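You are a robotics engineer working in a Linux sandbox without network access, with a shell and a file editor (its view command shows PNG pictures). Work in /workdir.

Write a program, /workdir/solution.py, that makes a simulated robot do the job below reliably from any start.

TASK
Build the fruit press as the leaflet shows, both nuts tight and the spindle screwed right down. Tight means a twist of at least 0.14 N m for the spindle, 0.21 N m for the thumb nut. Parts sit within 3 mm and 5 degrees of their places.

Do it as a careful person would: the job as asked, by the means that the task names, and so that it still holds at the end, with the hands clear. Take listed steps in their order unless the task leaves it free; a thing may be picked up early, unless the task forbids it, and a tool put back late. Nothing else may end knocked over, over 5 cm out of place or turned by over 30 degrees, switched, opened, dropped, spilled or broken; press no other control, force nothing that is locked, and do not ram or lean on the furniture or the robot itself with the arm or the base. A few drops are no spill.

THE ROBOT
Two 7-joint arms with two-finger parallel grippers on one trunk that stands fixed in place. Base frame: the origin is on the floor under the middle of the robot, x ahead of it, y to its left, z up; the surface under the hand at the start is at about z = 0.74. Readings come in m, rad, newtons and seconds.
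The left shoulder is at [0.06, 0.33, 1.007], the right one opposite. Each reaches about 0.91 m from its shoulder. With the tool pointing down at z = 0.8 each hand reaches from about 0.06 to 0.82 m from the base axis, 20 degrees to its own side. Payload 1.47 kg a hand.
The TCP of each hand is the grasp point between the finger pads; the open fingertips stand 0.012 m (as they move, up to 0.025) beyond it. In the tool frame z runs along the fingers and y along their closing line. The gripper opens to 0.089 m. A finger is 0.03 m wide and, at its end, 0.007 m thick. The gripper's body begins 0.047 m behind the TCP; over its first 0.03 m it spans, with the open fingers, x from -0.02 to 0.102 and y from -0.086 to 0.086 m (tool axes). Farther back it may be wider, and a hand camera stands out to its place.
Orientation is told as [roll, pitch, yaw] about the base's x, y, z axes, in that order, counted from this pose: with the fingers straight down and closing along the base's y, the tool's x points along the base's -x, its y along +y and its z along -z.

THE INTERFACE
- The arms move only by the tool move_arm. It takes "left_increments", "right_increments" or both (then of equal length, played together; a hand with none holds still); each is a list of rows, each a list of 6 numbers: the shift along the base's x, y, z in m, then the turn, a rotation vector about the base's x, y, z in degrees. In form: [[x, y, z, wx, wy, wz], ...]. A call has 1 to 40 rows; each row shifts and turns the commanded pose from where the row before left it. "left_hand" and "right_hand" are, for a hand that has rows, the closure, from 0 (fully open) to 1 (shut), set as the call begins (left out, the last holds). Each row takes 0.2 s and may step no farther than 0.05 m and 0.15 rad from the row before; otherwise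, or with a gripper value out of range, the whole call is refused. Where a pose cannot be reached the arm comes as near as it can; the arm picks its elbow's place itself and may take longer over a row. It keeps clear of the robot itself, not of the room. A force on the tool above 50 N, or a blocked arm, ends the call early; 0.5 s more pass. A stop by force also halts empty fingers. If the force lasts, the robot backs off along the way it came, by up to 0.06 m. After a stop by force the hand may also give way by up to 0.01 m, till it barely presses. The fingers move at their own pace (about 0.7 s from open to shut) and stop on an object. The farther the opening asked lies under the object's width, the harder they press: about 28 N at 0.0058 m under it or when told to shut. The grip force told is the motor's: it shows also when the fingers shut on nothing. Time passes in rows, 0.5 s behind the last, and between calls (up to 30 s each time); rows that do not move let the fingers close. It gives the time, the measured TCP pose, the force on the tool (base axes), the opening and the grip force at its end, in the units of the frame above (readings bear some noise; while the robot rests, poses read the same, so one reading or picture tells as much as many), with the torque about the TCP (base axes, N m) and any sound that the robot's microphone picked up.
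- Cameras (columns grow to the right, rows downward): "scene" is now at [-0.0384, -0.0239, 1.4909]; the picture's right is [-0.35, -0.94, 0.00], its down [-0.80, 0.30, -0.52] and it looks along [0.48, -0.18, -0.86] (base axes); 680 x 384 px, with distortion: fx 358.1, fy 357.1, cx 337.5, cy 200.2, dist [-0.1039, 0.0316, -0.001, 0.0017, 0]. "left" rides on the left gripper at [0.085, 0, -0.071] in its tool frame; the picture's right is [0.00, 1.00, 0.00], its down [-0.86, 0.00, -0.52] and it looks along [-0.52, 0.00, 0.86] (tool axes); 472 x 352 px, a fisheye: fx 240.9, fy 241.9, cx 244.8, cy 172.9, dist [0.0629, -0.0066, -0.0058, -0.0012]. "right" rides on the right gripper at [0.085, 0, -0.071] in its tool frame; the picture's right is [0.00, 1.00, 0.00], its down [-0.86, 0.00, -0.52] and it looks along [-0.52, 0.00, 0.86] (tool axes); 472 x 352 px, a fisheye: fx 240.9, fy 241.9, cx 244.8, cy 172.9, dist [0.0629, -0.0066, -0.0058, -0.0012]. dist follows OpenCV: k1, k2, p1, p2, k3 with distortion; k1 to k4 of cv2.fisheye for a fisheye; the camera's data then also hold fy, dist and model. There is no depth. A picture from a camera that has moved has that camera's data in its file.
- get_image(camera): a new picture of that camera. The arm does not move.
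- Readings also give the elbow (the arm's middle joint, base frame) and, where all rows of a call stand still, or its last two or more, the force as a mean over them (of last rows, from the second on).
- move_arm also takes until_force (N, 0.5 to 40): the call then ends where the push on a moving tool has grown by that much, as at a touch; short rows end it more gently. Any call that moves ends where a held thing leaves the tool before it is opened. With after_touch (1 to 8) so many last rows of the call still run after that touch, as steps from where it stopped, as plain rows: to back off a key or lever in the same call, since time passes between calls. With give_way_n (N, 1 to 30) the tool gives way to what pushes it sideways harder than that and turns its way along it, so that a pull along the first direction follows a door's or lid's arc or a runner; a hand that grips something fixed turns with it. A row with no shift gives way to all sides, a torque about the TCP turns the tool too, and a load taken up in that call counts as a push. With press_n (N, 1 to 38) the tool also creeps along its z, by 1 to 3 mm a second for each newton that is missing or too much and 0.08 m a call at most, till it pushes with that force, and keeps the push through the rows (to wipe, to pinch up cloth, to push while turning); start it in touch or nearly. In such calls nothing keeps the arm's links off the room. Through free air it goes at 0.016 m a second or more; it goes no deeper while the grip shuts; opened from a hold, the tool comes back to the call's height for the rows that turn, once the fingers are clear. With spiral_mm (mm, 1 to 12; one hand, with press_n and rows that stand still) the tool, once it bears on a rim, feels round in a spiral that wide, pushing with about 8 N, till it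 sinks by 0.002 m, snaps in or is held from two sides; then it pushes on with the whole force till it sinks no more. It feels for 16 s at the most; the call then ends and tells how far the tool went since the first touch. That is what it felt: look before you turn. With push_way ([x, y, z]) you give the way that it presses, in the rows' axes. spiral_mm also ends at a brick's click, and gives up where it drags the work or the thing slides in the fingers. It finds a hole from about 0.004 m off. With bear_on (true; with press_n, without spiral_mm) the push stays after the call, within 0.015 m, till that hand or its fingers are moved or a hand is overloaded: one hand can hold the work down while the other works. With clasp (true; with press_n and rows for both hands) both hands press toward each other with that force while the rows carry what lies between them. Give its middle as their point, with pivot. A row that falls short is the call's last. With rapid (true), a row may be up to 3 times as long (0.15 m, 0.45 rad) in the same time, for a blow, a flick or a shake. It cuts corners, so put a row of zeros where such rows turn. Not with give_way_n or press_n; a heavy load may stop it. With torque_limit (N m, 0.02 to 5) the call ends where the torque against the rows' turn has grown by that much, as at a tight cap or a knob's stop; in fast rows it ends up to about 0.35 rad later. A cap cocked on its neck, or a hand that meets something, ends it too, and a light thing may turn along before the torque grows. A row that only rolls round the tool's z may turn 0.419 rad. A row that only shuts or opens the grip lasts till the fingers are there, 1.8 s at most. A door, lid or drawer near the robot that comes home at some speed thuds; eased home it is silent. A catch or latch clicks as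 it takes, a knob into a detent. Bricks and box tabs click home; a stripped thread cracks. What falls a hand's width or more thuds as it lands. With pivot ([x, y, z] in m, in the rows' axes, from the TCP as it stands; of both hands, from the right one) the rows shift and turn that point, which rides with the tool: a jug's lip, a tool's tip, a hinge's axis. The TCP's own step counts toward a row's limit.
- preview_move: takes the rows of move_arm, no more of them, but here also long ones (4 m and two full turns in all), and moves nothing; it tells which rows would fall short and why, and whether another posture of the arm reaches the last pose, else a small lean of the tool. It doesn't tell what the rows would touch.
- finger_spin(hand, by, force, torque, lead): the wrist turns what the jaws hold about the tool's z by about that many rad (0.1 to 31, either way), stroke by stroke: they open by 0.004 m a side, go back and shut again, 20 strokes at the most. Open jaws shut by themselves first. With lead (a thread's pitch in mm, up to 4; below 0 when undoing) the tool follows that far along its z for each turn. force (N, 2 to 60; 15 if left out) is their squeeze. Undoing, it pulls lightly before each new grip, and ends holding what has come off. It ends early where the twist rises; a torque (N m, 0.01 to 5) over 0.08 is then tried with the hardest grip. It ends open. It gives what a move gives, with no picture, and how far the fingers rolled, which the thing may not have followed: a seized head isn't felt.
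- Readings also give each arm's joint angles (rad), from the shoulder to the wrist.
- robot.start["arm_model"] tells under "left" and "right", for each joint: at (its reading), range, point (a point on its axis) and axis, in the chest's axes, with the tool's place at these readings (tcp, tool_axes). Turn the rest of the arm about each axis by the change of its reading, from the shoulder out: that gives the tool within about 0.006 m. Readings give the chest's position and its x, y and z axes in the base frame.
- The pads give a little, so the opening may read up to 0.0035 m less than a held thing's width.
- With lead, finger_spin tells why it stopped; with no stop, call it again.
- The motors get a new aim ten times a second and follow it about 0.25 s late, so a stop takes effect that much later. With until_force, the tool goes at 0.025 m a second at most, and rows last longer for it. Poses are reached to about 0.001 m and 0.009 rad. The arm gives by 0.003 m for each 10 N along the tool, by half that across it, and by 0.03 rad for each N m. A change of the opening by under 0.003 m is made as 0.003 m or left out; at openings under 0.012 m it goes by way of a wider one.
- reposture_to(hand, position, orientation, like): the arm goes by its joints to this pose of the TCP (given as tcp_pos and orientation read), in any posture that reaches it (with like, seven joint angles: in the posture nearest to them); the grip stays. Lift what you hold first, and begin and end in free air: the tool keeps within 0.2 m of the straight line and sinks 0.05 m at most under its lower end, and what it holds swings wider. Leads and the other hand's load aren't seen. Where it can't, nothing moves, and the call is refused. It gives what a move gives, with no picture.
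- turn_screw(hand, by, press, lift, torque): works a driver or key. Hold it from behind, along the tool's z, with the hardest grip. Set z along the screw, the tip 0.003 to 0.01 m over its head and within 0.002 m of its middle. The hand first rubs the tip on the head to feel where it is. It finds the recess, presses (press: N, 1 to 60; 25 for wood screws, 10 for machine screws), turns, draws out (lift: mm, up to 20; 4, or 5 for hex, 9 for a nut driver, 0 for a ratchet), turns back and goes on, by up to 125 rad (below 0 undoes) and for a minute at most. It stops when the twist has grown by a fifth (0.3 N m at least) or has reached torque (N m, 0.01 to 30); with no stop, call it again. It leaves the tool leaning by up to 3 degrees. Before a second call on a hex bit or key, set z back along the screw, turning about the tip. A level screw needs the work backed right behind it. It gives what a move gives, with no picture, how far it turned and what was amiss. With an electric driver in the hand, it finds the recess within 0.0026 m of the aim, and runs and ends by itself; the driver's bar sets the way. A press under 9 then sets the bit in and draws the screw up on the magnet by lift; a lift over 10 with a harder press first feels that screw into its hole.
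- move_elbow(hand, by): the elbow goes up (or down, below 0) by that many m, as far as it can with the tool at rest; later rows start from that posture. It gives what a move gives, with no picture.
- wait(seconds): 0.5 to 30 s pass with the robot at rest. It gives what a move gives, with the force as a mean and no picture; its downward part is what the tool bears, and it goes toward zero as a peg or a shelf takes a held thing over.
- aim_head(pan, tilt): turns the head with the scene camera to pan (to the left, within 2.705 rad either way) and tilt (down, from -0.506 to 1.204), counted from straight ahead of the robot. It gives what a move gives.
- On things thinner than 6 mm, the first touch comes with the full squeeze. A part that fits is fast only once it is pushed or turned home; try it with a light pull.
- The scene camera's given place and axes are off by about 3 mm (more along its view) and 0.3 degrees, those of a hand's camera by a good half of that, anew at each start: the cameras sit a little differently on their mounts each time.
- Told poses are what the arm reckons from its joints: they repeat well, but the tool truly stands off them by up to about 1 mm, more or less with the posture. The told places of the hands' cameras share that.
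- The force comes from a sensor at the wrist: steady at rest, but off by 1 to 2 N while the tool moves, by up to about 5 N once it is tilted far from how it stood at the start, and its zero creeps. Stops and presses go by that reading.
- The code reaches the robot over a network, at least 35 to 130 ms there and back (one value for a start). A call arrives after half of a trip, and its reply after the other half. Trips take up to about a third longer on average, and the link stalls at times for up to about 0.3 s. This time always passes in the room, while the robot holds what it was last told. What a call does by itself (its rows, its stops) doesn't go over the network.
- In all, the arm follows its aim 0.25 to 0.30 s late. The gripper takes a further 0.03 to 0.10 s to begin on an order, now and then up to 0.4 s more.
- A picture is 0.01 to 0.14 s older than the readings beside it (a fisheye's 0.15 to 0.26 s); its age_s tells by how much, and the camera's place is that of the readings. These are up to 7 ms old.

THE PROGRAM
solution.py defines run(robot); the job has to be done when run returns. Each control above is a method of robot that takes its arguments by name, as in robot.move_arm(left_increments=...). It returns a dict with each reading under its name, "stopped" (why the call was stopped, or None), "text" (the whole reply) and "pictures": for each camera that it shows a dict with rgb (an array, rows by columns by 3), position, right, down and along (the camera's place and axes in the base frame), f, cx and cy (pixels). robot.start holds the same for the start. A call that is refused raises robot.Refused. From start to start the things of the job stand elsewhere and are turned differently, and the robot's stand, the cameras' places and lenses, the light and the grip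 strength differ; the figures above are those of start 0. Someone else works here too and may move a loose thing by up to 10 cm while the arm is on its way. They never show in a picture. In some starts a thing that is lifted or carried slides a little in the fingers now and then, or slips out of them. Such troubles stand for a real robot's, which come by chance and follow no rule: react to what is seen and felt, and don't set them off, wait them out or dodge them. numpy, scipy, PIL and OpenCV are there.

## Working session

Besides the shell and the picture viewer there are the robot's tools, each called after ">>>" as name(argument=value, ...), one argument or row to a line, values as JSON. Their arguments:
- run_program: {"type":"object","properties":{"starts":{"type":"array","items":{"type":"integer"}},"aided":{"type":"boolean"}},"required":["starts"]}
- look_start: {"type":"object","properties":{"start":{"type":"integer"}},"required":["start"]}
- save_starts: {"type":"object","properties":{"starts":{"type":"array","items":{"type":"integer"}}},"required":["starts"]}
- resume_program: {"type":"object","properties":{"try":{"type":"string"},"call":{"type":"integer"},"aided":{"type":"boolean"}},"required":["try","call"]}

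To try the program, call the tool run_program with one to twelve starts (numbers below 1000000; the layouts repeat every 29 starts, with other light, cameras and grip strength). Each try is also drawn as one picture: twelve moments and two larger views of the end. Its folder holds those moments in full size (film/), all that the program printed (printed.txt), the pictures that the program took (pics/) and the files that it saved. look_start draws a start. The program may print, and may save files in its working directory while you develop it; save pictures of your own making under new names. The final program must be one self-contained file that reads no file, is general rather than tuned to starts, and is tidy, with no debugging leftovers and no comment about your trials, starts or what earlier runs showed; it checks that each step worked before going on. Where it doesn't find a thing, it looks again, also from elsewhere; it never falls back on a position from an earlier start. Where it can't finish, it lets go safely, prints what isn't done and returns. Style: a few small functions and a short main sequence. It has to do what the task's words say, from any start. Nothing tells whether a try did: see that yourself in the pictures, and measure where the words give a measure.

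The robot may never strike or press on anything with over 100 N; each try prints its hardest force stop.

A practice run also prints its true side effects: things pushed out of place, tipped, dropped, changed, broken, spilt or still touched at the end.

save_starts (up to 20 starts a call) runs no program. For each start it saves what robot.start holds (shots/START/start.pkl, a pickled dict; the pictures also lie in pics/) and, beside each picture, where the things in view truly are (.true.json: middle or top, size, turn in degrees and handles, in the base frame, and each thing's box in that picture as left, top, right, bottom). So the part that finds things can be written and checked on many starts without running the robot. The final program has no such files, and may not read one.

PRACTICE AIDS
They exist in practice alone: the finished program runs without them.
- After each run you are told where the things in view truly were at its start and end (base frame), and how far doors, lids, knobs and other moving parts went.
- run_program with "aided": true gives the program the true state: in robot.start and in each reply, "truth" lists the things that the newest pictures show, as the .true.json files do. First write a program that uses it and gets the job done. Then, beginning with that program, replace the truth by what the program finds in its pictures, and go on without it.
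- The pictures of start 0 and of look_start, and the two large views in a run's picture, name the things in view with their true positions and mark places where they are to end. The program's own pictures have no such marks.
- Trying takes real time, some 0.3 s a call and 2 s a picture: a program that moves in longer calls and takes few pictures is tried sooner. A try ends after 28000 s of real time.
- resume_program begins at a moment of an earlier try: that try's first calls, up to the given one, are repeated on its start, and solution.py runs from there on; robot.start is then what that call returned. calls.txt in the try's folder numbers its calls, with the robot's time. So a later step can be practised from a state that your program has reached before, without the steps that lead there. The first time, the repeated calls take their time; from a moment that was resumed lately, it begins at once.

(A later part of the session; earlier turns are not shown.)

```bash
cd /workdir; cat src/hand.py src/steps.py
```

```text
# ---------------------------------------------------------------- the hands

FULL_OPENING = 88.8 * MM
FULL_STRETCH = 0.637
DOWN = frame(turn=(0, 180, 0))
STILL = [0.0] * 6


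def aimed(at, bearing=0.0, lean=0.0):
    """A tool pose, fingers down, its camera side toward a bearing and leaning to that side."""
    return frame(at, (0, 0, bearing + 180)) @ frame(turn=(0, -lean, 0)) @ DOWN


def backed(pose, distance):
    return pose @ frame((0, 0, -distance))


def tilt_of(pose):
    return np.degrees(np.arccos(np.clip(-pose[2, 2], -1, 1)))


def finger_reach(opening):
    """How far the fingertips stand beyond the TCP."""
    return np.sqrt(0.055 ** 2 - (opening / 2 - 0.009) ** 2) - 0.030


@functools.cache
def gripper(opening):
    """The shape of the gripper in the tool frame."""
    half, tip = opening / MM / 2, finger_reach(opening) / MM
    solids = [Solid((40, 110), (-65, -46)), Solid((56, 124), (-95, -65)), Solid((74, 110), (-150, -95)),
              Solid(84, (-250, -150)), Solid((30, 36), (-135, -88), (-45, 0, 0)),
              Solid((32, 30), (-95, -62), (86, 0, 0)), Solid((50, 14), (-125, -95), (55, 0, 0))]
    for width, thickness, start, end in ((30, 7, 40, 0), (18, 14.5, 36, 6), (28, 19, 48, 36),
                                         (22, 27, 55, 48), (22, 43, 85, 55)):
        solids += both(lambda s: Solid((width, thickness), (tip - start, tip - end), (0, s * (half + thickness / 2), 0)))
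    return Shape(*solids)


class Hand:
    """One arm with its gripper and camera. `latest` holds the robot's newest readings."""

    def __init__(self, robot, side, latest):
        self.robot, self.side, self.latest = robot, side, latest
        self.sign = 1 if side == "left" else -1
        self.shoulder = np.array([0.06, self.sign * 0.33, 1.007])
        self.mount = self.base = self.held = None

    def call(self, control, **arguments):
        try:
            reply = getattr(self.robot, control)(**arguments)
        except self.robot.Refused as refusal:
            raise Trouble(f"{control} was refused: {refusal}") from refusal
        self.latest.update(reply)
        return reply

    def read(self, name):
        return np.array(self.latest[f"{self.side}_{name}"])

    @property
    def pose(self):
        turn = Rotation.from_euler("xyz", self.read("orientation")).as_rotvec(degrees=True)
        return frame(self.read("tcp_pos"), turn) @ DOWN

    def wrist(self, pose):
        """For a tool pose: how far the arm stretches, and how far its last joint turns."""
        way = (0, 0, -0.247) - apply(inverse(pose), self.shoulder)
        return np.hypot(way[2], np.hypot(way[0], way[1]) - 0.076), bearing_of(way)

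    def forearm(self, pose):
        """For a tool pose: points along the forearm from the wrist on, with the elbow up."""
        stretch, twist = self.wrist(pose)
        wrist = apply(pose, around(-0.076, twist, -0.247))
        elbow = (wrist + self.shoulder) / 2 + (0, 0, np.sqrt(max(0, 0.325 ** 2 - stretch ** 2 / 4)))
        return np.linspace(wrist, elbow, 8)[:5]

    def contorted(self):
        joints = self.read("joint angles")
        return abs(joints[2]) > 0.7 or abs(joints[6]) > 2.7

    def within_reach(self, pose):
        """The pose, drawn toward the shoulder as far as the arm's length demands."""
        inward = (self.shoulder - apply(pose, (0, 0, -0.247))) * (1, 1, 0)
        for _ in range(4):
            pose = frame(inward / np.linalg.norm(inward) * max(0, self.wrist(pose)[0] - FULL_STRETCH)) @ pose
        return pose

    def split(self, pose):
        """A pose as radius and heading from the shoulder, height, swing from the vertical and twist."""
        axis, way = np.cross((0, 0, -1), pose[:3, 2]), pose[:3, 3] - self.shoulder
        swing = axis / (np.linalg.norm(axis) + 1e-12) * tilt_of(pose)
        natural = bearing_of(apply(pose, (0, 0, -0.247)) - self.shoulder) + self.wrist(pose)[1]
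        twist = natural + wrapped(bearing_of((frame(turn=-swing) @ pose)[:3, 0]) - natural)
        return np.r_[np.hypot(*way[:2]), bearing_of(way), pose[2, 3], swing, twist]

    def rows(self, poses, step, turn):
        """The increments that lead from where the tool is through the poses, in arcs about the shoulder."""
        path = [self.pose]
        for pose in poses:
            start, end = self.split(path[-1]), self.split(pose)
            change = np.abs(end - start)
            length = np.linalg.norm(change[:3] * (1, np.radians(max(start[0], end[0])), 1))
            count = int(max(length / step, (np.linalg.norm(change[3:6]) + change[6]) / turn)) + 1
            for state in np.linspace(start, end, count + 1)[1:]:
                at = self.shoulder * (1, 1, 0) + around(*state[:3])
                path.append(self.within_reach(frame(at, state[3:6]) @ aimed((0, 0, 0), state[6])))
        rows = [np.r_[(b - a)[:3, 3], turn_of(b @ inverse(a))] for a, b in zip(path, path[1:])]
        parts = [int(np.linalg.norm(row[:3]) / (1.03 * step + MM / 4)) + 1 for row in rows]
        return [(row / count).tolist() for row, count in zip(rows, parts) for _ in range(count)]

    def play(self, rows, opening=None, **options):
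        """Run rows. Returns why they were stopped, if they were."""
        if opening is not None:
            options[f"{self.side}_hand"] = float(np.clip(1 - opening / FULL_OPENING, 0, 1))
        for first in range(0, len(rows), 40):
            reply = self.call("move_arm", **{f"{self.side}_increments": rows[first:first + 40]}, **options)
            if any("out of reach" in key for key in reply):
                raise Trouble(f"the {self.side} arm fell short")
            if reply["stopped"]:
                return reply["stopped"]
        return None

    def move(self, *poses, pace=1.0, opening=None):
        """Move through free air and come to rest."""
        stopped = self.play(self.rows(poses, 0.048 * pace, 8.4 * pace) + [STILL], opening, rapid=pace > 1)
        if stopped:
            raise Trouble(stopped)

    def line_up(self, pose, points):
        """Move to a pose so closely that points, which ride with the tool there, are in their places."""
        for _ in range(4):
            self.move(pose)
            if np.abs(apply(self.pose @ inverse(pose), points) - points)[..., :2].max() < 0.3 * MM:
                return

    def creep(self, *poses, force, step=5 * MM):
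        """Move slowly till a touch. Returns how far short of the last pose that was."""
        self.play(self.rows(poses, step, 2), until_force=force)
        return apart(self.pose, poses[-1])

    def feel_in(self):
        """Press down and feel round in a spiral for the hole."""
        self.play([STILL] * 2, press_n=9, spiral_mm=3.5, push_way=[0, 0, -1])

    def grip(self, opening):
        self.play([STILL], opening)
        return float(self.read("grip_width"))

    def reposture(self, pose):
        """Go to a pose with the elbow up and the wrist mid-range."""
        heading, twist = np.radians(self.split(pose)[[1, 6]])
        with contextlib.suppress(Trouble):
            self.call("reposture_to", hand=self.side, position=pose[:3, 3].tolist(),
                      orientation=Rotation.from_matrix((pose @ DOWN)[:3, :3]).as_euler("xyz").tolist(),
                      like=[-self.sign * heading, 0, 0, 1.8, 0, 1.0, self.sign * (twist - heading)])

    def look(self):
        picture = self.call("get_image", camera=self.side)["pictures"][self.side]
        mount = np.eye(4) if self.mount is None else self.mount
        return View(picture, mount, [(gripper(round(max(0, self.read("grip_width") - 1.5 * MM), 3)), self.pose)])


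# ---------------------------------------------------------------- picking and placing

PROBES = [(0, 0), (0, 0), *(around(1.5 * MM, angle)[:2] for angle in (0, 180, 90, 270))]


def hover(bench, plan):
    """Look at the thing from just above. Returns how it has shifted from where the plan expects it."""
    hand, thing, planned = plan.hand, plan.thing, plan.thing.pose
    seen, lying = bench.rack if thing in bench.racked() else thing, tilt_of(planned) < 170
    views = [look_at(bench, hand, (planned @ thing.middle)[:3, 3])] if lying else []
    travel(bench, hand, backed(plan.pick, APPROACH), opening=plan.grip.wide)
    pose, match = refit(bench, seen, [*views, hand.look()], seen.pose, (2, 2, 1, 1, 1, 1.5) if lying else (3, 3, 0, 0, 0, 1.5 * (thing.period > 90)))
    log("hover", seen.name, match, (pose - seen.pose)[:3, 3] / MM, turn_of(pose @ inverse(seen.pose)))
    if match < (0.33 if bench.mishaps else 0.45):
        raise Trouble("it is not where it was")
    bench.put(seen, pose)
    return thing.pose @ inverse(planned)


def close_on(hand, tool, grip):
    """Feel the last way to a pose and close the fingers on what should be there."""
    hand.line_up(backed(tool, 28 * MM), tool[:3, 3])
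    short = hand.creep(tool, force=4)
    width = hand.grip(0) if short < 3 * MM else 0
    log("gripped", short / MM, width / MM, hand.read("contact_force"))
    if not -3 * MM < width - grip.width < 2 * MM:
        hand.grip(grip.wide)
        hand.move(backed(tool, APPROACH), pace=0.5)
        raise Trouble("the grip has failed")


def take(bench, plan):
    """Grip a thing and lift it."""
    hand = plan.hand
    if hand.mount is None:
        calibrate(bench, hand)
    change = hover(bench, plan)
    close_on(hand, change @ plan.pick, plan.grip)
    hand.held, plan.thing.pose = plan.grip.pose, None
    hand.move(*(change @ pose for pose in plan.lift[:1] + plan.lift[3::2] + plan.lift[-1:]), pace=0.6)


def in_hand(hand, thing):
    """Measure how a thing sits in the fingers, from the edges that stay when the hand moves.
    Returns the views taken, or none if they do not show it."""
    views, here = [hand.look()], hand.pose
    for turn in (-40, 40):
        hand.move(shifted(here, *around(0.035, bearing_of(hand.shoulder - here[:3, 3]) + turn + 180 * (hand.wrist(here)[0] < 0.3))))
        views.append(hand.look())
    overlay = copy.copy(views[0])
    overlay.images = [view.image for view in views]
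    pads = frame(apply(hand.held, (0, 0, 0.015)), (0, 0, bearing_of(hand.held[:3, 1]) - 90))
    pose, match = None, 0
    for pitches in ((0, 2, 4.5, 8), range(11, 30, 3)):
        slips = [(0, 0, z, 0, side * pitch, 0) for z in (0, -2.5, -5, -8) for pitch in pitches for side in {1, -1 if pitch else 1}]
        found = fit([overlay], thing.shape, here @ inverse(hand.held), (), (1, 0.5, 2, 1, 2, 1), pads, slips) if match < 0.6 else (None, 0)
        pose, match = found if pose is None or found[1] > match + 0.1 else (pose, match)
    change = hand.held @ inverse(here) @ pose
    log("in hand", thing.name, match, "foot", change[:3, 3] / MM, turn_of(change), true_gap(hand, thing, pose, here))
    if match < 0.42:
        return []
    hand.held = inverse(pose) @ here
    return views


def lower(plan, place):
    """Lower the held thing through the mouth of its seat till it bears. Tells whether it may be let go."""
    hand, thing, seat = plan.hand, plan.thing, plan.seat
    home, depth = place @ hand.held, seat.depth
    corners = apply(shifted(place, z=depth + 4 * MM), np.multiply([thing.shape.low, thing.shape.high], (1, 1, 0)))
    hand.line_up(shifted(home, z=depth + 4 * MM), corners)
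    hand.creep(shifted(home, z=depth - 8 * MM), force=3, step=1.5 * MM)
    log("mouth", (hand.pose - home)[:3, 3] / MM - (0, 0, depth / MM), turn_of(hand.pose @ inverse(home)), hand.read("contact_force"))
    if seat.threaded or thing.shape is BAR and (hand.pose - home)[2, 3] > depth - 5 * MM:
        hand.feel_in()
        log("felt", (hand.pose - home)[:3, 3] / MM, hand.read("contact_force"), hand.latest["stopped"], extras(hand.latest))
    if seat.threaded:
        short = hand.creep(shifted(hand.pose, z=8 * MM), force=6, step=2 * MM)
        log("pulled", short / MM, hand.read("contact_force"), hand.latest["stopped"])
        return short > 3 * MM
    if (hand.pose - home)[2, 3] < depth - 3 * MM:
        hand.creep(shifted(hand.pose, z=(home - hand.pose)[2, 3] - 4 * MM), force=8, step=3 * MM)
    log("touch", (hand.pose - home)[:3, 3] / MM, hand.read("contact_force"), hand.read("grip_width") / MM, (hand.pose - place @ plan.grip.pose)[2, 3] / MM)
    slides_home = thing.shape is STAVE and (hand.pose - place @ plan.grip.pose)[2, 3] < depth - 3.5 * MM
    arrived = (hand.pose - home)[2, 3] < 4.5 * MM
    hand.move(shifted(hand.pose, z=1.5 * MM))
    return arrived or slides_home


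def enter(bench, plan):
    """Bring the held thing into its seat."""
    hand, thing, anchor = plan.hand, plan.thing, plan.seat.anchor
    stand = hand.base if anchor is bench.base else anchor.pose
    for probe in PROBES:
        travel(bench, hand, bench.sky(plan.goal @ hand.held, (thing, hand.held)), (thing, hand.held))
        if not (views := in_hand(hand, thing)):
            continue
        home = stand @ plan.place @ hand.held
        if bench.room(hand, plan.goal @ hand.held, plan.grip.shut, thing) < -3 * MM or hand.wrist(home)[0] > FULL_STRETCH + 5 * MM:
            raise Trouble("it has slid too far in the fingers")
        above = hand.within_reach(shifted(home, z=plan.seat.depth + 9 * MM))
        travel(bench, hand, shifted(above, z=15 * MM), (thing, hand.held))
        if hand.creep(above, force=4) > 4 * MM:
            continue
        views.append(hand.look())
        for view in views:
            view.blockers.append((thing.shape, view.tool @ inverse(hand.held)))
        shape, others = bench.looks(anchor)
        seen, match = fit(views, shape, stand, others, (1, 1, 0.5, 0, 0, 0.1))
        log("anchor", match, (seen - stand)[:3, 3] / MM, turn_of(seen @ inverse(stand)))
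        if lower(plan, seen @ plan.place @ frame((*probe, 0))):
            return
    raise Trouble("it does not go in")


def arc(tool, thing, held):
    """A way down to just above a pose, which lays the held thing level again if it has swung down."""
    out = overhang(tool, thing, held)
    return [shifted(tool, *out[:2] * (1 - cos), np.linalg.norm(out) * sin + 15 * MM) for cos, sin, _ in (around(1, a) for a in (90, 60, 30, 0))]


def set_down(bench, hand, thing, tool):
    """Lower the held thing onto the table."""
    path = arc(tool, thing, hand.held)
    travel(bench, hand, bench.sky(path[0], (thing, hand.held)), (thing, hand.held))
    if hand.creep(*path, force=6) < 4 * MM:
        hand.creep(shifted(tool, z=-4 * MM), force=3, step=1.5 * MM)
    log("set down", (hand.pose - tool)[:3, 3] / MM, hand.read("contact_force"))


def let_go(bench, plan):
    hand = plan.hand
    hand.held = None
    hand.grip(plan.grip.loose)
    hand.move(backed(hand.pose, 0.04) if plan.thing is bench.spindle else shifted(hand.pose, z=0.04), pace=0.6)


def put_aside(bench, plan):
    """Leave the held thing on a free spot."""
    hand, thing = plan.hand, plan.thing

    def cost(tool):
        rooms = [gap(thing.shape, pose @ inverse(hand.held), bench.bodies()) for pose in arc(tool, thing, hand.held)]
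        return strain(hand, tool) + crowding(min(bench.room(hand, tool, plan.grip.loose), *rooms))

    tools = [stop.places[0] @ twin @ hand.held for stop in bench.table_stops(thing) for twin in thing.twins]
    set_down(bench, hand, thing, min(sorted(tools, key=functools.partial(strain, hand))[:60], key=cost))
    let_go(bench, plan)


def inspect(bench, hand, thing):
    """Measure a thing where it was left: from where the hand is and, if in doubt, from all round."""
    views, turns = [hand.look()], (0, -6, 6, -12, 12, -18, 18) if thing is bench.spindle else (0,)
    for doubt in (False, True):
        views += look_around(bench, hand, (thing.pose @ thing.middle)[:3, 3]) if doubt else []
        pose, match = fit(views, thing.shape, thing.pose, bench.bodies(thing), (1.5, 1.5, 3, 1, 1, 2), thing.middle,
                          [(0, 0, 0, 0, 0, turn) for turn in turns])
        log("sits", thing.name, match, (pose - thing.pose)[:3, 3] / MM, turn_of(pose @ inverse(thing.pose)))
        if match > 0.45:
            return pose
    raise Trouble("it is not as it was left")


def put(bench, plan):
    """Bring the held thing home, let go and see that it sits there."""
    hand, thing = plan.hand, plan.thing
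    if plan.seat.anchor is bench.table:
        set_down(bench, hand, thing, plan.goal @ hand.held)
    else:
        enter(bench, plan)
    let_go(bench, plan)
    thing.pose = plan.goal
    pose = inspect(bench, hand, thing)
    if apart(pose @ thing.middle, plan.goal @ thing.middle) > 7 * MM:
        raise Trouble("it is not home")
    if plan.seat.threaded:
        thing.pose = plan.goal @ yawed(turn_of(inverse(plan.goal) @ pose)[2])


def lies_at(bench, thing, pose):
    """Look for a thing at a pose, or somewhat higher or lower, and note it if it is there."""
    views = look_around(bench, bench.right, (pose @ thing.middle)[:3, 3])
    found, match = fit(views, thing.shape, pose, bench.bodies(thing), (1.5, 1.5, 3, 1, 1, 2), thing.middle,
                       [(0, 0, z, 0, 0, 0) for z in sorted(range(-20, 21, 4), key=abs)])
    log("lies at", thing.name, match, (found - pose)[:3, 3] / MM, turn_of(found @ inverse(pose)))
    if match > 0.5:
        thing.pose = found
    return match > 0.5


def find_again(bench, thing, near, expected=None):
    """Forget where a thing was and look for it: at a pose where it is expected, near a point, or anywhere."""
    if thing in bench.racked():
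        locate(bench, bench.rack, bench.rack.pose[:3, 3])
    near = (near if thing.pose is None else thing.pose[:3, 3]) * (1, 1, 0) + (0, 0, TABLE_Z)
    thing.pose = None
    if expected is None or np.linalg.norm((expected[:3, 3] - near)[:2]) > 0.06 + thing.shape.radius or not lies_at(bench, thing, expected):
        locate(bench, thing, near)


def recover(bench, plan):
    """After a mishap: put down what is still held, and find the thing again."""
    hand = plan.hand
    for _ in range(3):
        if hand.held is not None and hand.read("grip_width") > plan.grip.width / 2:
            with contextlib.suppress(Trouble):
                put_aside(bench, plan)
    hand.held = None
    find_again(bench, plan.thing, hand.pose[:3, 3], plan.goal)


def drag(bench, thing):
    """Draw a thing that lies too close to others for a grip into the open, with the fingertips."""
    start, others = thing.pose, bench.bodies(thing)
    top = apply(start, thing.shape.middle) * (1, 1, 0) + (0, 0, apply(start, thing.shape.points)[:, 2].max() - 2 * MM)
    least = min(gap(thing.shape, start, others), 0) - 2 * MM
    ways = [np.array(around(0.06, angle)) for angle in range(0, 360, 20)]
    ways = [way for way in ways if all(gap(thing.shape, shifted(start, *way * share), others) > least for share in (0.1, 0.3, 0.6, 1))]
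    ways.sort(key=lambda way: np.linalg.norm((top + way)[:2] - (0.45, -0.15)) - 5 * bench.clearance(apply(start, thing.shape.points) + way, thing).mean())
    tools = [(hand, backed(aimed(top, bearing, lean), finger_reach(0))) for hand in bench.hands for bearing in range(0, 360, 30) for lean in (-20, 0, 20)]
    tools.sort(key=lambda choice: strain(*choice))
    for way, (hand, tool) in itertools.product(ways, tools):
        path = [shifted(tool, *way * share, ) for share in (0, 0.5, 1)]
        if all(strain(hand, pose) < np.inf and bench.room(hand, pose, 0, thing) > 3 * MM for pose in [shifted(tool, z=0.04), *path]):
            travel(bench, hand, shifted(tool, z=0.03), opening=0)
            short = hand.creep(shifted(tool, z=-0.02), force=3)
            hand.play([[*way / 12, 0, 0, 0]] * 12, press_n=7, push_way=[0, 0, -1])
            log("dragged", hand.side, way / MM, short / MM, hand.read("contact_force"), hand.latest["stopped"])
            hand.move(shifted(hand.pose, z=0.04))
            return


def free(bench, things):
    """Where no way is found: make room round one of the things, another each time, and find it again."""
    stuck = [thing for thing in things if thing.fallen or thing.shape is NUT] or things
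    thing = stuck[bench.mishaps.count(None) % len(stuck)]
    if thing.pose is not None and (thing.fallen or thing.shape is NUT):
        drag(bench, thing)
    find_again(bench, thing, bench.base.pose[:3, 3])


def install(bench, things, seat):
    """Bring one of the things into a seat. Returns which."""
    for _ in range(16):
        plan = None
        try:
            plan = next_leg(bench, [thing for thing in things if thing.pose is not None], seat)
            log("PLAN", plan.thing.name, plan.seat.anchor.name, plan.place[:3, 3] / MM, desc(plan))
            take(bench, plan)
            put(bench, plan)
            if plan.seat is seat:
                bench.mishaps = []
                return plan.thing
        except Trouble as trouble:
            print(f"{things[0].name}: {trouble}")
            if bench.mishaps.count(None) > 4 and not plan:
                raise
            bench.mishaps += [plan.hand, plan.grip] if plan else [None]
            with contextlib.suppress(Trouble):
                recover(bench, plan) if plan else free(bench, things)
    raise Trouble("it could not be put in its place")


# ---------------------------------------------------------------- screwing

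def tighten(bench, thing, grip, pitch, stroke, torque, height):
    """Screw a nut or the spindle down from above until it is tight at its height over the base."""
    hand = bench.right
    thing.pose, match = fit(look_around(bench, hand, (thing.pose @ thing.middle)[:3, 3]), thing.shape, thing.pose, bench.bodies(thing),
                            (1, 1, 2, 0, 0, 5 * (thing.period > 90)), thing.middle)
    axis = thing.pose[:2, 3]
    log("axis", match, apply(inverse(bench.base.pose), thing.pose[:3, 3]) / MM)
    for _ in range(16):
        tool = min((thing.pose @ twin @ grip.pose for twin in thing.twins), key=lambda pose: abs(hand.wrist(pose)[1] - 55))
        if np.linalg.norm((tool - hand.pose)[:2, 3]) > 5 * MM or hand.contorted():
            travel(bench, hand, backed(tool, 28 * MM), opening=grip.wide)
        close_on(hand, tool, grip)
        by = stroke or np.radians(hand.wrist(tool)[1] + 125)
        reply = hand.call("finger_spin", hand=hand.side, by=by, lead=pitch / MM, torque=torque, force=20)
        left = hand.pose @ inverse(grip.pose)
        thing.pose = frame((*axis, left[2, 3]), (0, 0, bearing_of(left[:3, 0])))
        log("spun", by, hand.wrist(hand.pose)[1], (thing.pose[2, 3] - TABLE_Z) / MM, reply["stopped"], extras(reply))
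        hand.move(backed(hand.pose, 28 * MM), opening=grip.wide)
        seen = inspect(bench, hand, thing)
        thing.pose = frame((*axis, seen[2, 3]), (0, 0, bearing_of(seen[:3, 0])))
        if reply["stopped"] and (seen - bench.base.pose)[2, 3] < height + 4 * MM:
            return
    raise Trouble("it does not get tight")


# ---------------------------------------------------------------- the job

def on_base(bench, z, depth, at=(0, 0), yaws=(0,), threaded=False):
    return Seat(bench.base, [frame(np.multiply((*at, z), MM), (0, 0, yaw)) for yaw in yaws], depth * MM, threaded)


def mount(bench, thing, seat):
    locate(bench, thing, thing.pose[:3, 3])
    install(bench, [thing], seat)
    save(bench, thing.name.replace(" ", "_"))


def mount_staves(bench):
    """The slots by the posts take a stave held by its edges, so two end staves are freed first."""
    loose = list(bench.staves)
    locate(bench, bench.rack, bench.rack.pose[:3, 3])
    for angle in (0, 30, 90, 270, 60, 330, 300, 120, 150, 180, 210, 240):
        choice = loose if angle > 30 else [stave for stave in loose if bench.staves.index(stave) in (2, 3, 8, 9)]
        loose.remove(install(bench, choice, on_base(bench, 34, 16, around(55, angle)[:2], [angle + 90])))
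    save(bench, "staves")


def screw_on(bench, thing, seat, grip, **thread):
    """Start a nut or the spindle on its thread and tighten it. If it comes off, it is started anew."""
    for attempt in range(3):
        if not (attempt and lies_at(bench, thing, thing.pose)):
            mount(bench, thing, seat)
        try:
            return tighten(bench, thing, grip, **thread)
        except Trouble as trouble:
            print(f"{thing.name}: {trouble}")
            bench.right.grip(grip.wide)
    raise Trouble("it could not be tightened")


def mount_nut(bench, nut, side):
    seat = on_base(bench, 208, 6, (0, side * 100), threaded=True)
    screw_on(bench, nut, seat, NUT_GRIPS[3], pitch=1.5 * MM, stroke=30, torque=0.3, height=199 * MM)


def mount_spindle(bench):
    seat = on_base(bench, 198, 2, yaws=range(0, 180, 20), threaded=True)
    screw_on(bench, bench.spindle, seat, SPINDLE_GRIPS[0], pitch=4 * MM, stroke=None, torque=0.21, height=181 * MM)
```

```bash
cd /workdir; cat src/plan.py
```

```text
# ---------------------------------------------------------------- things and how to hold them

APPROACH = 55 * MM
UPRIGHT = np.eye(4)


@dataclasses.dataclass(eq=False)
class Grip:
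    """The tool's pose in a part's frame, the part's width there, and how awkward it is."""
    pose: np.ndarray
    width: float
    cost: float

    @property
    def shut(self):
        return round(self.width, 3)

    @property
    def wide(self):
        return round(self.width + 14 * MM, 3)

    @property
    def loose(self):
        return round(self.width + 4 * MM, 3)


def pinch(width, x, z, lean, bearing=0, cost=0.0):
    """A grip whose fingers point at (x, 0) and whose lowest corner is at the height z, in mm."""
    tip = np.array([x, 0, z + 15 * abs(np.sin(np.radians(lean)))]) * MM
    return Grip(backed(aimed(tip, bearing, lean), finger_reach(width * MM)), width * MM, cost + (lean / 45) ** 2)


def regripped(turn, grip):
    return Grip(turn @ grip.pose, grip.width, grip.cost)


def overturned(grip):
    """The same grip with the camera on the other side."""
    return Grip(grip.pose @ yawed(180), grip.width, grip.cost + 1.5)


def turned(degrees, grip, out=0):
    """A grip moved out along the part's y, in mm, and then turned about its z."""
    return regripped(yawed(degrees) @ frame((0, out * MM, 0)), grip)


def stave_grip(x, z, lean):
    """A grip on a stave's top, the cheaper the more of the pads bears on it."""
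    grip = pinch(12, x, z, lean)
    across, _, along = apply(inverse(grip.pose), np.mgrid[-10.5:11, 0:1, 70.5:107].reshape(3, -1).T * MM).T
    grip.cost += 300 / max(1, np.sum((np.abs(across) < 15 * MM) & (along < finger_reach(grip.width))))
    return grip


def flat_grips(width, height, slants, turn, cost):
    """Grips, from (lean, z) pairs, on a part that lies with its axis at a height. Slanting ones can stand it up."""
    return [turned(turn, pinch(width, height - 1.7 - 15 * np.cos(np.radians(lean)), z, -lean, 0, cost)) for lean, z in slants]


LEANS = range(-45, 46, 15)
SLANTS = [(35, 80), (45, 80), (55, 80), *itertools.product((70, 90), (10, 40, 70))]
PLATE_GRIPS = [pinch(24, 0, 17, lean) for lean in LEANS]
BLOCK_GRIPS = [pinch(44, -lean / 5, 100, lean) for lean in LEANS] + flat_grips(44, 12, ((55, 95), (70, 50), (90, 50)), 0, 2)
BLOCK_GRIPS += [regripped(flipped(BLOCK), grip) for grip in BLOCK_GRIPS if tilt_of(grip.pose) > 40]
STAVE_GRIPS = [stave_grip(x - lean / 4.5, z - abs(lean) / 20, lean) for lean in (-15, 0, 15) for x in range(-8, 9, 4) for z in (99, 93, 87)]
STAVE_GRIPS += [turned(90, pinch(22, -lean / 4.5, 87, lean, cost=2)) for lean in (-15, 0, 15)]
STAVE_GRIPS += flat_grips(12, 11, SLANTS, 0, 5) + flat_grips(22, 6, SLANTS, 90, 5)
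LUG_GRIPS = [pinch(14, 83 - lean / 10, 1.5, side * lean, 90 - 90 * side, (lean / 20) ** 2) for lean in range(5, 31, 5) for side in (-1, 1)]
RIM_GRIPS = [turned(angle, pinch(18.3, -lean / 4, 9 - abs(lean) / 5, lean, bearing), 57)
             for angle in range(0, 180, 30) for lean in range(-30, 31, 15) for bearing in (0, 180)]
WALL_GRIPS = [turned(angle, pinch(4, -lean / 4, 3, lean, bearing, 3), 64.5)
              for angle in (0, 45, 135) for lean in range(-30, 31, 15) for bearing in (0, 180)]
BAR_GRIPS = [pinch(32, x, 3, lean, cost=abs(x) / 30) for x in (-50, -25, 0, 25, 50) for lean in LEANS]
NUT_GRIPS = [pinch(29.5, 0, 4 - abs(lean) / 20, lean, cost=abs(lean) / 15) for lean in LEANS]
NUT_GRIPS += [pinch(29.5, -1.5, 1.7, -45, cost=4), regripped(flipped(NUT), pinch(29.5, 8, 1.7, -45, cost=4))]
HANDLE_GRIPS = [regripped(frame((x * MM, 0, 57.5 * MM), (90, 0, 0)), pinch(13.6, 0, z, lean, bearing, 13 + max(z, -5)))
                for x in (-33, 33) for lean, z in ((0, -5), (0, -3), (-18, -7), (18, -7)) for bearing in (0, 180)]
SHAFT_GRIPS = [grip for roll in (83, 90, 97) for grip in flat_grips(13.5, 9.4, ((55, 8), (64, 11), (84, 5), (84, 17)), roll, 1)]
SPINDLE_GRIPS = [pinch(24, 0, 47, 0), *SHAFT_GRIPS, *map(overturned, SHAFT_GRIPS), *HANDLE_GRIPS]


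@dataclasses.dataclass(eq=False)
class Thing:
    """Something on the table. It looks the same turned by `period` degrees about its z, and may rest in several ways."""
    name: str
    shape: Shape
    colour: tuple = None
    period: int = 360
    grips: list = ()
    rests: list = (UPRIGHT,)
    pose: np.ndarray = None

    @property
    def middle(self):
        return frame(self.shape.middle)

    @property
    def fallen(self):
        return self.pose is None or abs(self.pose[2, 2]) < 0.95

    def twins(self):
        flips = [UPRIGHT, flipped(STAVE)] if self.shape is STAVE else [UPRIGHT]
        return [yawed(angle) @ flip for angle in range(0, 360, self.period) for flip in flips]


@dataclasses.dataclass(eq=False)
class Seat:
    """Poses for a part in the frame of an anchor, and how far it slides down into them."""
    anchor: Thing
    places: list
    depth: float
    threaded: bool = False


def overhang(tool, thing, held):
    """How far a held thing sticks out level from the line that the fingers close on. It may swing down about that line."""
    across = np.cross(tool[:3, 1], (0, 0, 1))
    lever = across @ (tool @ inverse(held) @ thing.middle - tool)[:3, 3]
    return across * np.clip(3 * lever, -0.15, 0.15) * (abs(lever) > 0.02 and tilt_of(tool @ inverse(held)) > 150)


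class Bench:
    """What is known of the table, and the hands that work at it."""

    def __init__(self, robot):
        latest = dict(robot.start)
        self.right, self.left = self.hands = [Hand(robot, side, latest) for side in ("right", "left")]
        self.busy, self.mishaps = self.left, []
        self.table = Thing("table", None, pose=UPRIGHT)
        self.leaflet = Thing("leaflet", LEAFLET)
        self.base = Thing("base", BASE, RED, 1)
        self.rack = Thing("rack", RACK, PALE_WOOD, 180)
        self.holder = Thing("holder", HOLDER, PALE_WOOD, 180)
        self.plate = Thing("plate", PLATE, DARK_WOOD, 15, PLATE_GRIPS)
        self.block = Thing("block", BLOCK, STEEL, 15, BLOCK_GRIPS, [UPRIGHT, *FALLEN_BLOCK])
        self.staves = [Thing("stave", STAVE, BRIGHT_WOOD, 180, STAVE_GRIPS, [UPRIGHT, *FALLEN_STAVE]) for _ in POCKETS]
        self.black_hoop = Thing("black hoop", BLACK_HOOP, BLACK, 180, LUG_GRIPS + WALL_GRIPS)
        self.red_hoop = Thing("red hoop", RED_HOOP, RED, 180, RIM_GRIPS)
        self.bar = Thing("crossbar", BAR, RED, 180, BAR_GRIPS)
        self.nuts = [Thing("thumb nut", NUT, BRASS, 15, NUT_GRIPS, [UPRIGHT, *FALLEN_NUT]) for _ in range(2)]
        self.spindle = Thing("spindle", SPINDLE, STEEL + HANDLE, 180, SPINDLE_GRIPS, [shifted(UPRIGHT, z=4 * MM), *LYING_SPINDLE])
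        self.things = [self.leaflet, self.base, self.rack, *self.staves, self.black_hoop, self.red_hoop, self.bar,
                       self.block, self.plate, self.holder, *self.nuts, self.spindle]

    @property
    def area(self):
        """The corners of the part of the table that the parts lie on."""
        if self.base.pose is None:
            return np.array([(0.25, -0.6), (0.75, 0.2)])
        return self.base.pose[:2, 3] + [(-0.24, -0.67), (0.42, 0.55)]

    def bodies(self, *but):
        return [(thing.shape, thing.pose) for thing in self.things if thing.pose is not None and thing not in but]

    def racked(self):
        """The staves that stand in the rack."""
        return [stave for stave in self.staves if stave.pose is not None
                and any(apart(stave.pose, self.rack.pose @ pocket) < 5 * MM for pocket in POCKETS)]

    def looks(self, thing):
        """The shape to look for, which for the rack includes its staves, and the bodies that may hide it."""
        if thing is not self.rack:
            return thing.shape, self.bodies(thing)
        places = [inverse(thing.pose) @ stave.pose for stave in self.racked()] if thing.pose is not None else POCKETS
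        staves = [Solid(*sizes, place[:3, 3] / MM) for place in places for sizes in STAVE_SIZES]
        return Shape(*RACK.solids, *staves), self.bodies(thing, *self.racked())

    def put(self, thing, pose):
        """Note a thing's pose. The rack's staves go with it."""
        if thing is self.rack:
            for stave, pocket in zip(self.staves, POCKETS) if thing.pose is None else ():
                stave.pose = pose @ pocket
            for stave in self.racked() if thing.pose is not None else ():
                stave.pose = pose @ inverse(thing.pose) @ stave.pose
        thing.pose = pose

    def clearance(self, points, *but):
        """How far each point is, seen from above, from all things but the named ones."""
        return KDTree(np.vstack([apply(pose, shape.points)[:, :2] for shape, pose in self.bodies(*but)])).query(points[:, :2])[0]

    def free_spots(self, thing, rest):
        """Points on the table for a thing turned as given: roomy, near the press and well apart."""
        spots = table_grid(*self.base.pose[:2, 3] + [(-0.125, -0.45), (0.16, 0.4)], 0.025).reshape(-1, 3)
        lack, found = 0.04 + np.ptp(apply(rest, thing.shape.points)[:, :2], axis=0).max() / 2 - self.clearance(spots, thing), []
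        for spot in spots[np.argsort(np.linalg.norm(spots - apply(self.base.pose, (0.05, 0, 0)), axis=1) + 8 * np.maximum(lack, 0))]:
            if all(np.linalg.norm(spot - other) > 0.06 for other in found):
                found.append(spot)
        return found[:8]

    def table_stops(self, thing):
        """Seats on the table for a thing, in the ways it can rest."""
        rests = {STAVE: [UPRIGHT, *FALLEN_STAVE[:2]], BLOCK: [UPRIGHT, FALLEN_BLOCK[0]], SPINDLE: [LYING_SPINDLE[0], UPRIGHT],
                 NUT: [UPRIGHT, shifted(FALLEN_NUT[1], z=8 * MM)]}.get(thing.shape, [UPRIGHT])
        for rest in rests:
            turn = thing.period if rest is UPRIGHT or thing.shape is STAVE else 360
            for spot, yaw in itertools.product(self.free_spots(thing, rest), range(0, turn, 45)):
                if gap(thing.shape, place := frame(spot, (0, 0, yaw)) @ rest, self.bodies(thing)) > 8 * MM:
                    yield Seat(self.table, [place], 0)

    def stopovers(self, thing):
        """Seats where a thing can be put down for a new grip."""
        if thing.shape is STAVE and not thing.fallen:
            empty = [pocket for pocket in POCKETS if all(apart(stave.pose, self.rack.pose @ pocket) > 5 * MM for stave in self.racked())]
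            empty.sort(key=lambda pocket: apart(self.rack.pose @ pocket, self.base.pose))
            yield from (Seat(self.rack, [pocket], 11 * MM) for pocket in empty[:6])
        yield from self.table_stops(thing)

    def room(self, hand, tool, opening, *but):
        """How far gripper and forearm stay from the table, the wall at its right end and all things but the named ones."""
        shape, bodies, forearm = gripper(opening), self.bodies(*but), hand.forearm(tool)
        _, right, low = apply(tool, shape.points).min(0)
        arm = [other.distance(apply(inverse(pose), forearm), 0.08).min() - 0.055
               for other, pose in bodies if pose[2, 3] + other.middle[2] + other.radius > forearm[:, 2].min() - 0.08]
        return min(gap(shape, tool, bodies), *arm, 8 * (low - TABLE_Z), right - self.area[0, 1] + 0.06)

    def sky(self, tool, load=None):
        """The pose above a tool's at which it and its load, a (thing, grip pose) pair, pass over everything."""
        low = apply(tool, gripper(0.02).points)[:, 2].min()
        if load:
            low = min(low, apply(tool @ inverse(load[1]), load[0].shape.points)[:, 2].min()) - np.linalg.norm(overhang(tool, *load))
        high = max(TABLE_Z + 0.214, *(pose[2, 3] + shape.high[2] for shape, pose in self.bodies(self.leaflet, load and load[0])), 0)
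        return shifted(tool, z=max(0, high + 15 * MM - low))


# ---------------------------------------------------------------- choosing a way

@dataclasses.dataclass
class Plan:
    hand: Hand
    thing: Thing
    grip: Grip
    pick: np.ndarray
    lift: list
    seat: Seat
    place: np.ndarray
    cost: float

    @property
    def goal(self):
        return self.seat.anchor.pose @ self.place


def strain(hand, tool):
    """How awkward a tool pose is for an arm. Infinite where it cannot take it."""
    stretch, twist = hand.wrist(tool)
    spread = np.linalg.norm((apply(tool, (0, 0, -0.247)) - hand.shoulder)[:2])
    beside = np.linalg.norm((apply(tool, [(0.09, 0, -0.08), (0, 0, -0.2)]) - hand.shoulder * (1, -1, 1))[:, :2], axis=1).min()
    if not 0.125 < stretch < FULL_STRETCH + 0.5 * MM or abs(twist) > 155 or spread < 0.19 or beside < 0.225 or tilt_of(tool) > 65:
        return np.inf
    return (twist / 180) ** 4 + (tilt_of(tool) / 90) ** 2 + max(0, stretch - 0.6) * 10 + max(0, 0.24 - stretch) * 10


def way_up(bench, hand, tool, load, aside=(0, 0)):
    """The poses from a tool's up to its sky, or None if the gripper or its load would touch something."""
    thing, grip = load

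    def room_for_load(pose):
        return gap(thing.shape, pose @ inverse(grip.pose), bench.bodies(thing))

    rise, slack, path = bench.sky(tool, (thing, grip.pose))[2, 3] - tool[2, 3], min(0, room_for_load(tool)) - 1.5 * MM, []
    for height in [*(z for z in np.r_[4, 13, 27, 46, 70:300:20] * MM if z < rise), rise]:
        pose = shifted(hand.within_reach(shifted(tool, *aside, 1.15 * height)), z=-0.15 * height)
        if room_for_load(pose) < min(3 * MM, np.linalg.norm((pose - tool)[:2, 3]) + slack) or bench.room(hand, pose, grip.loose, thing) < -0.5 * MM:
            return None
        path.append(pose)
    return path


def crowding(room):
    return np.inf if room < -0.5 * MM else 3 * max(0, 1 - room / (10 * MM)) ** 2


@functools.cache
def starts(hand, thing, grip):
    """The twins of a thing at which an arm can take it by a grip, as (strain, twin) pairs."""
    pairs = [(strain(hand, thing.pose @ twin @ grip.pose), number) for number, twin in enumerate(thing.twins)]
    return [pair for pair in pairs if pair[0] < np.inf]


@functools.cache
def ends(hand, thing, grip, seat):
    """The places and twins in a seat at which an arm can hold a thing by a grip, with the strain."""
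    found = []
    for place, twin in itertools.product(range(len(seat.places)), range(len(thing.twins))):
        tool = seat.anchor.pose @ seat.places[place] @ thing.twins[twin] @ grip.pose
        if (cost := strain(hand, tool)) < np.inf and hand.wrist(shifted(tool, z=seat.depth + 5 * MM))[0] < FULL_STRETCH + 0.5 * MM:
            found.append((cost, (place, twin)))
    return found


@functools.cache
def picking(bench, hand, thing, grip, twin):
    """How crowded a grip on a thing is, the tool's pose for it and the way up from there."""
    tool = thing.pose @ thing.twins[twin] @ grip.pose
    room = bench.room(hand, tool, grip.shut - 3 * MM, thing)
    for back in (0, 0.02, APPROACH):
        room = min(room, bench.room(hand, backed(tool, back), grip.wide, thing)) if crowding(room) < np.inf else room
    asides = [(0, 0)] + [around(size, angle)[:2] for size in (0.025, 0.05) for angle in range(0, 360, 45)]
    if crowding(room) < np.inf and gap(gripper(grip.wide), tool, [(thing.shape, thing.pose)]) > 0.5 * MM:
        for aside in asides if thing.shape is BAR or tilt_of(thing.pose) < 170 else asides[:1]:
            if lift := way_up(bench, hand, tool, (thing, grip), aside):
                return crowding(room), tool, lift
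    return np.inf, None, None


@functools.cache
def placing(bench, hand, thing, grip, seat, end):
    """How crowded it is to hold a thing in a seat."""
    tool = seat.anchor.pose @ seat.places[end[0]] @ thing.twins[end[1]] @ grip.pose
    cost = crowding(min(bench.room(hand, tool, opening, thing) for opening in (grip.shut, grip.loose)))
    return cost if cost < np.inf and way_up(bench, hand, tool, (thing, grip)) else np.inf


def choose(bench, things, seat, kind):
    """The easiest way to bring one of the things, which are like `kind`, straight into a seat, or None."""
    options, best = [], None
    for thing, hand, grip in itertools.product(things, bench.hands, kind.grips):
        cost = grip.cost + 0.8 * (hand is not bench.busy) + 0.6 * sum(bench.mishaps.count(choice) for choice in (hand, grip))
        cost -= 6 * np.linalg.norm(thing.pose[:3, 3] - bench.right.shoulder) * (len(things) > 1)
        options += [(cost + first + last, hand, grip, thing, twin, end)
                    for first, twin in starts(hand, thing, grip) for last, end in ends(hand, kind, grip, seat)]
    for cost, hand, grip, thing, twin, end in sorted(options, key=lambda option: option[0]):
        least = best.cost if best else np.inf
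        if cost < least and (cost := cost + placing(bench, hand, kind, grip, seat, end)) < least:
            extra, tool, lift = picking(bench, hand, thing, grip, twin)
            if cost + extra < least:
                best = Plan(hand, thing, grip, tool, lift, seat, seat.places[end[0]] @ kind.twins[end[1]], cost + extra)
    return best


def next_leg(bench, things, seat):
    """The first leg of a way into a seat, with as few stopovers for a new grip as can be, two at most."""
    for cached in (starts, ends, picking, placing):
        cached.cache_clear()
    if not things:
        raise Trouble("it is lost")
    kind, onward = min(things, key=lambda thing: thing.fallen), {seat: 0}
    if plan := choose(bench, things, seat, kind):
        return plan
    stops = {stop: dataclasses.replace(kind, pose=stop.anchor.pose @ stop.places[0]) for stop in bench.stopovers(kind)}
    for _ in range(2):
        goals, onward, plans = sorted(onward.items(), key=lambda goal: goal[1]), {}, []
        for stop, moved in stops.items():
            costs = (later + leg.cost for goal, later in goals if (leg := choose(bench, [moved], goal, kind)))
            if len(plans) < 6 and (cost := next(costs, None)) is not None:
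                onward[stop] = cost
                plans += filter(None, [choose(bench, things, stop, kind)])
        if plans:
            return min(plans, key=lambda plan: plan.cost + onward[plan.seat])
    raise Trouble("there is no way to grip it")
```

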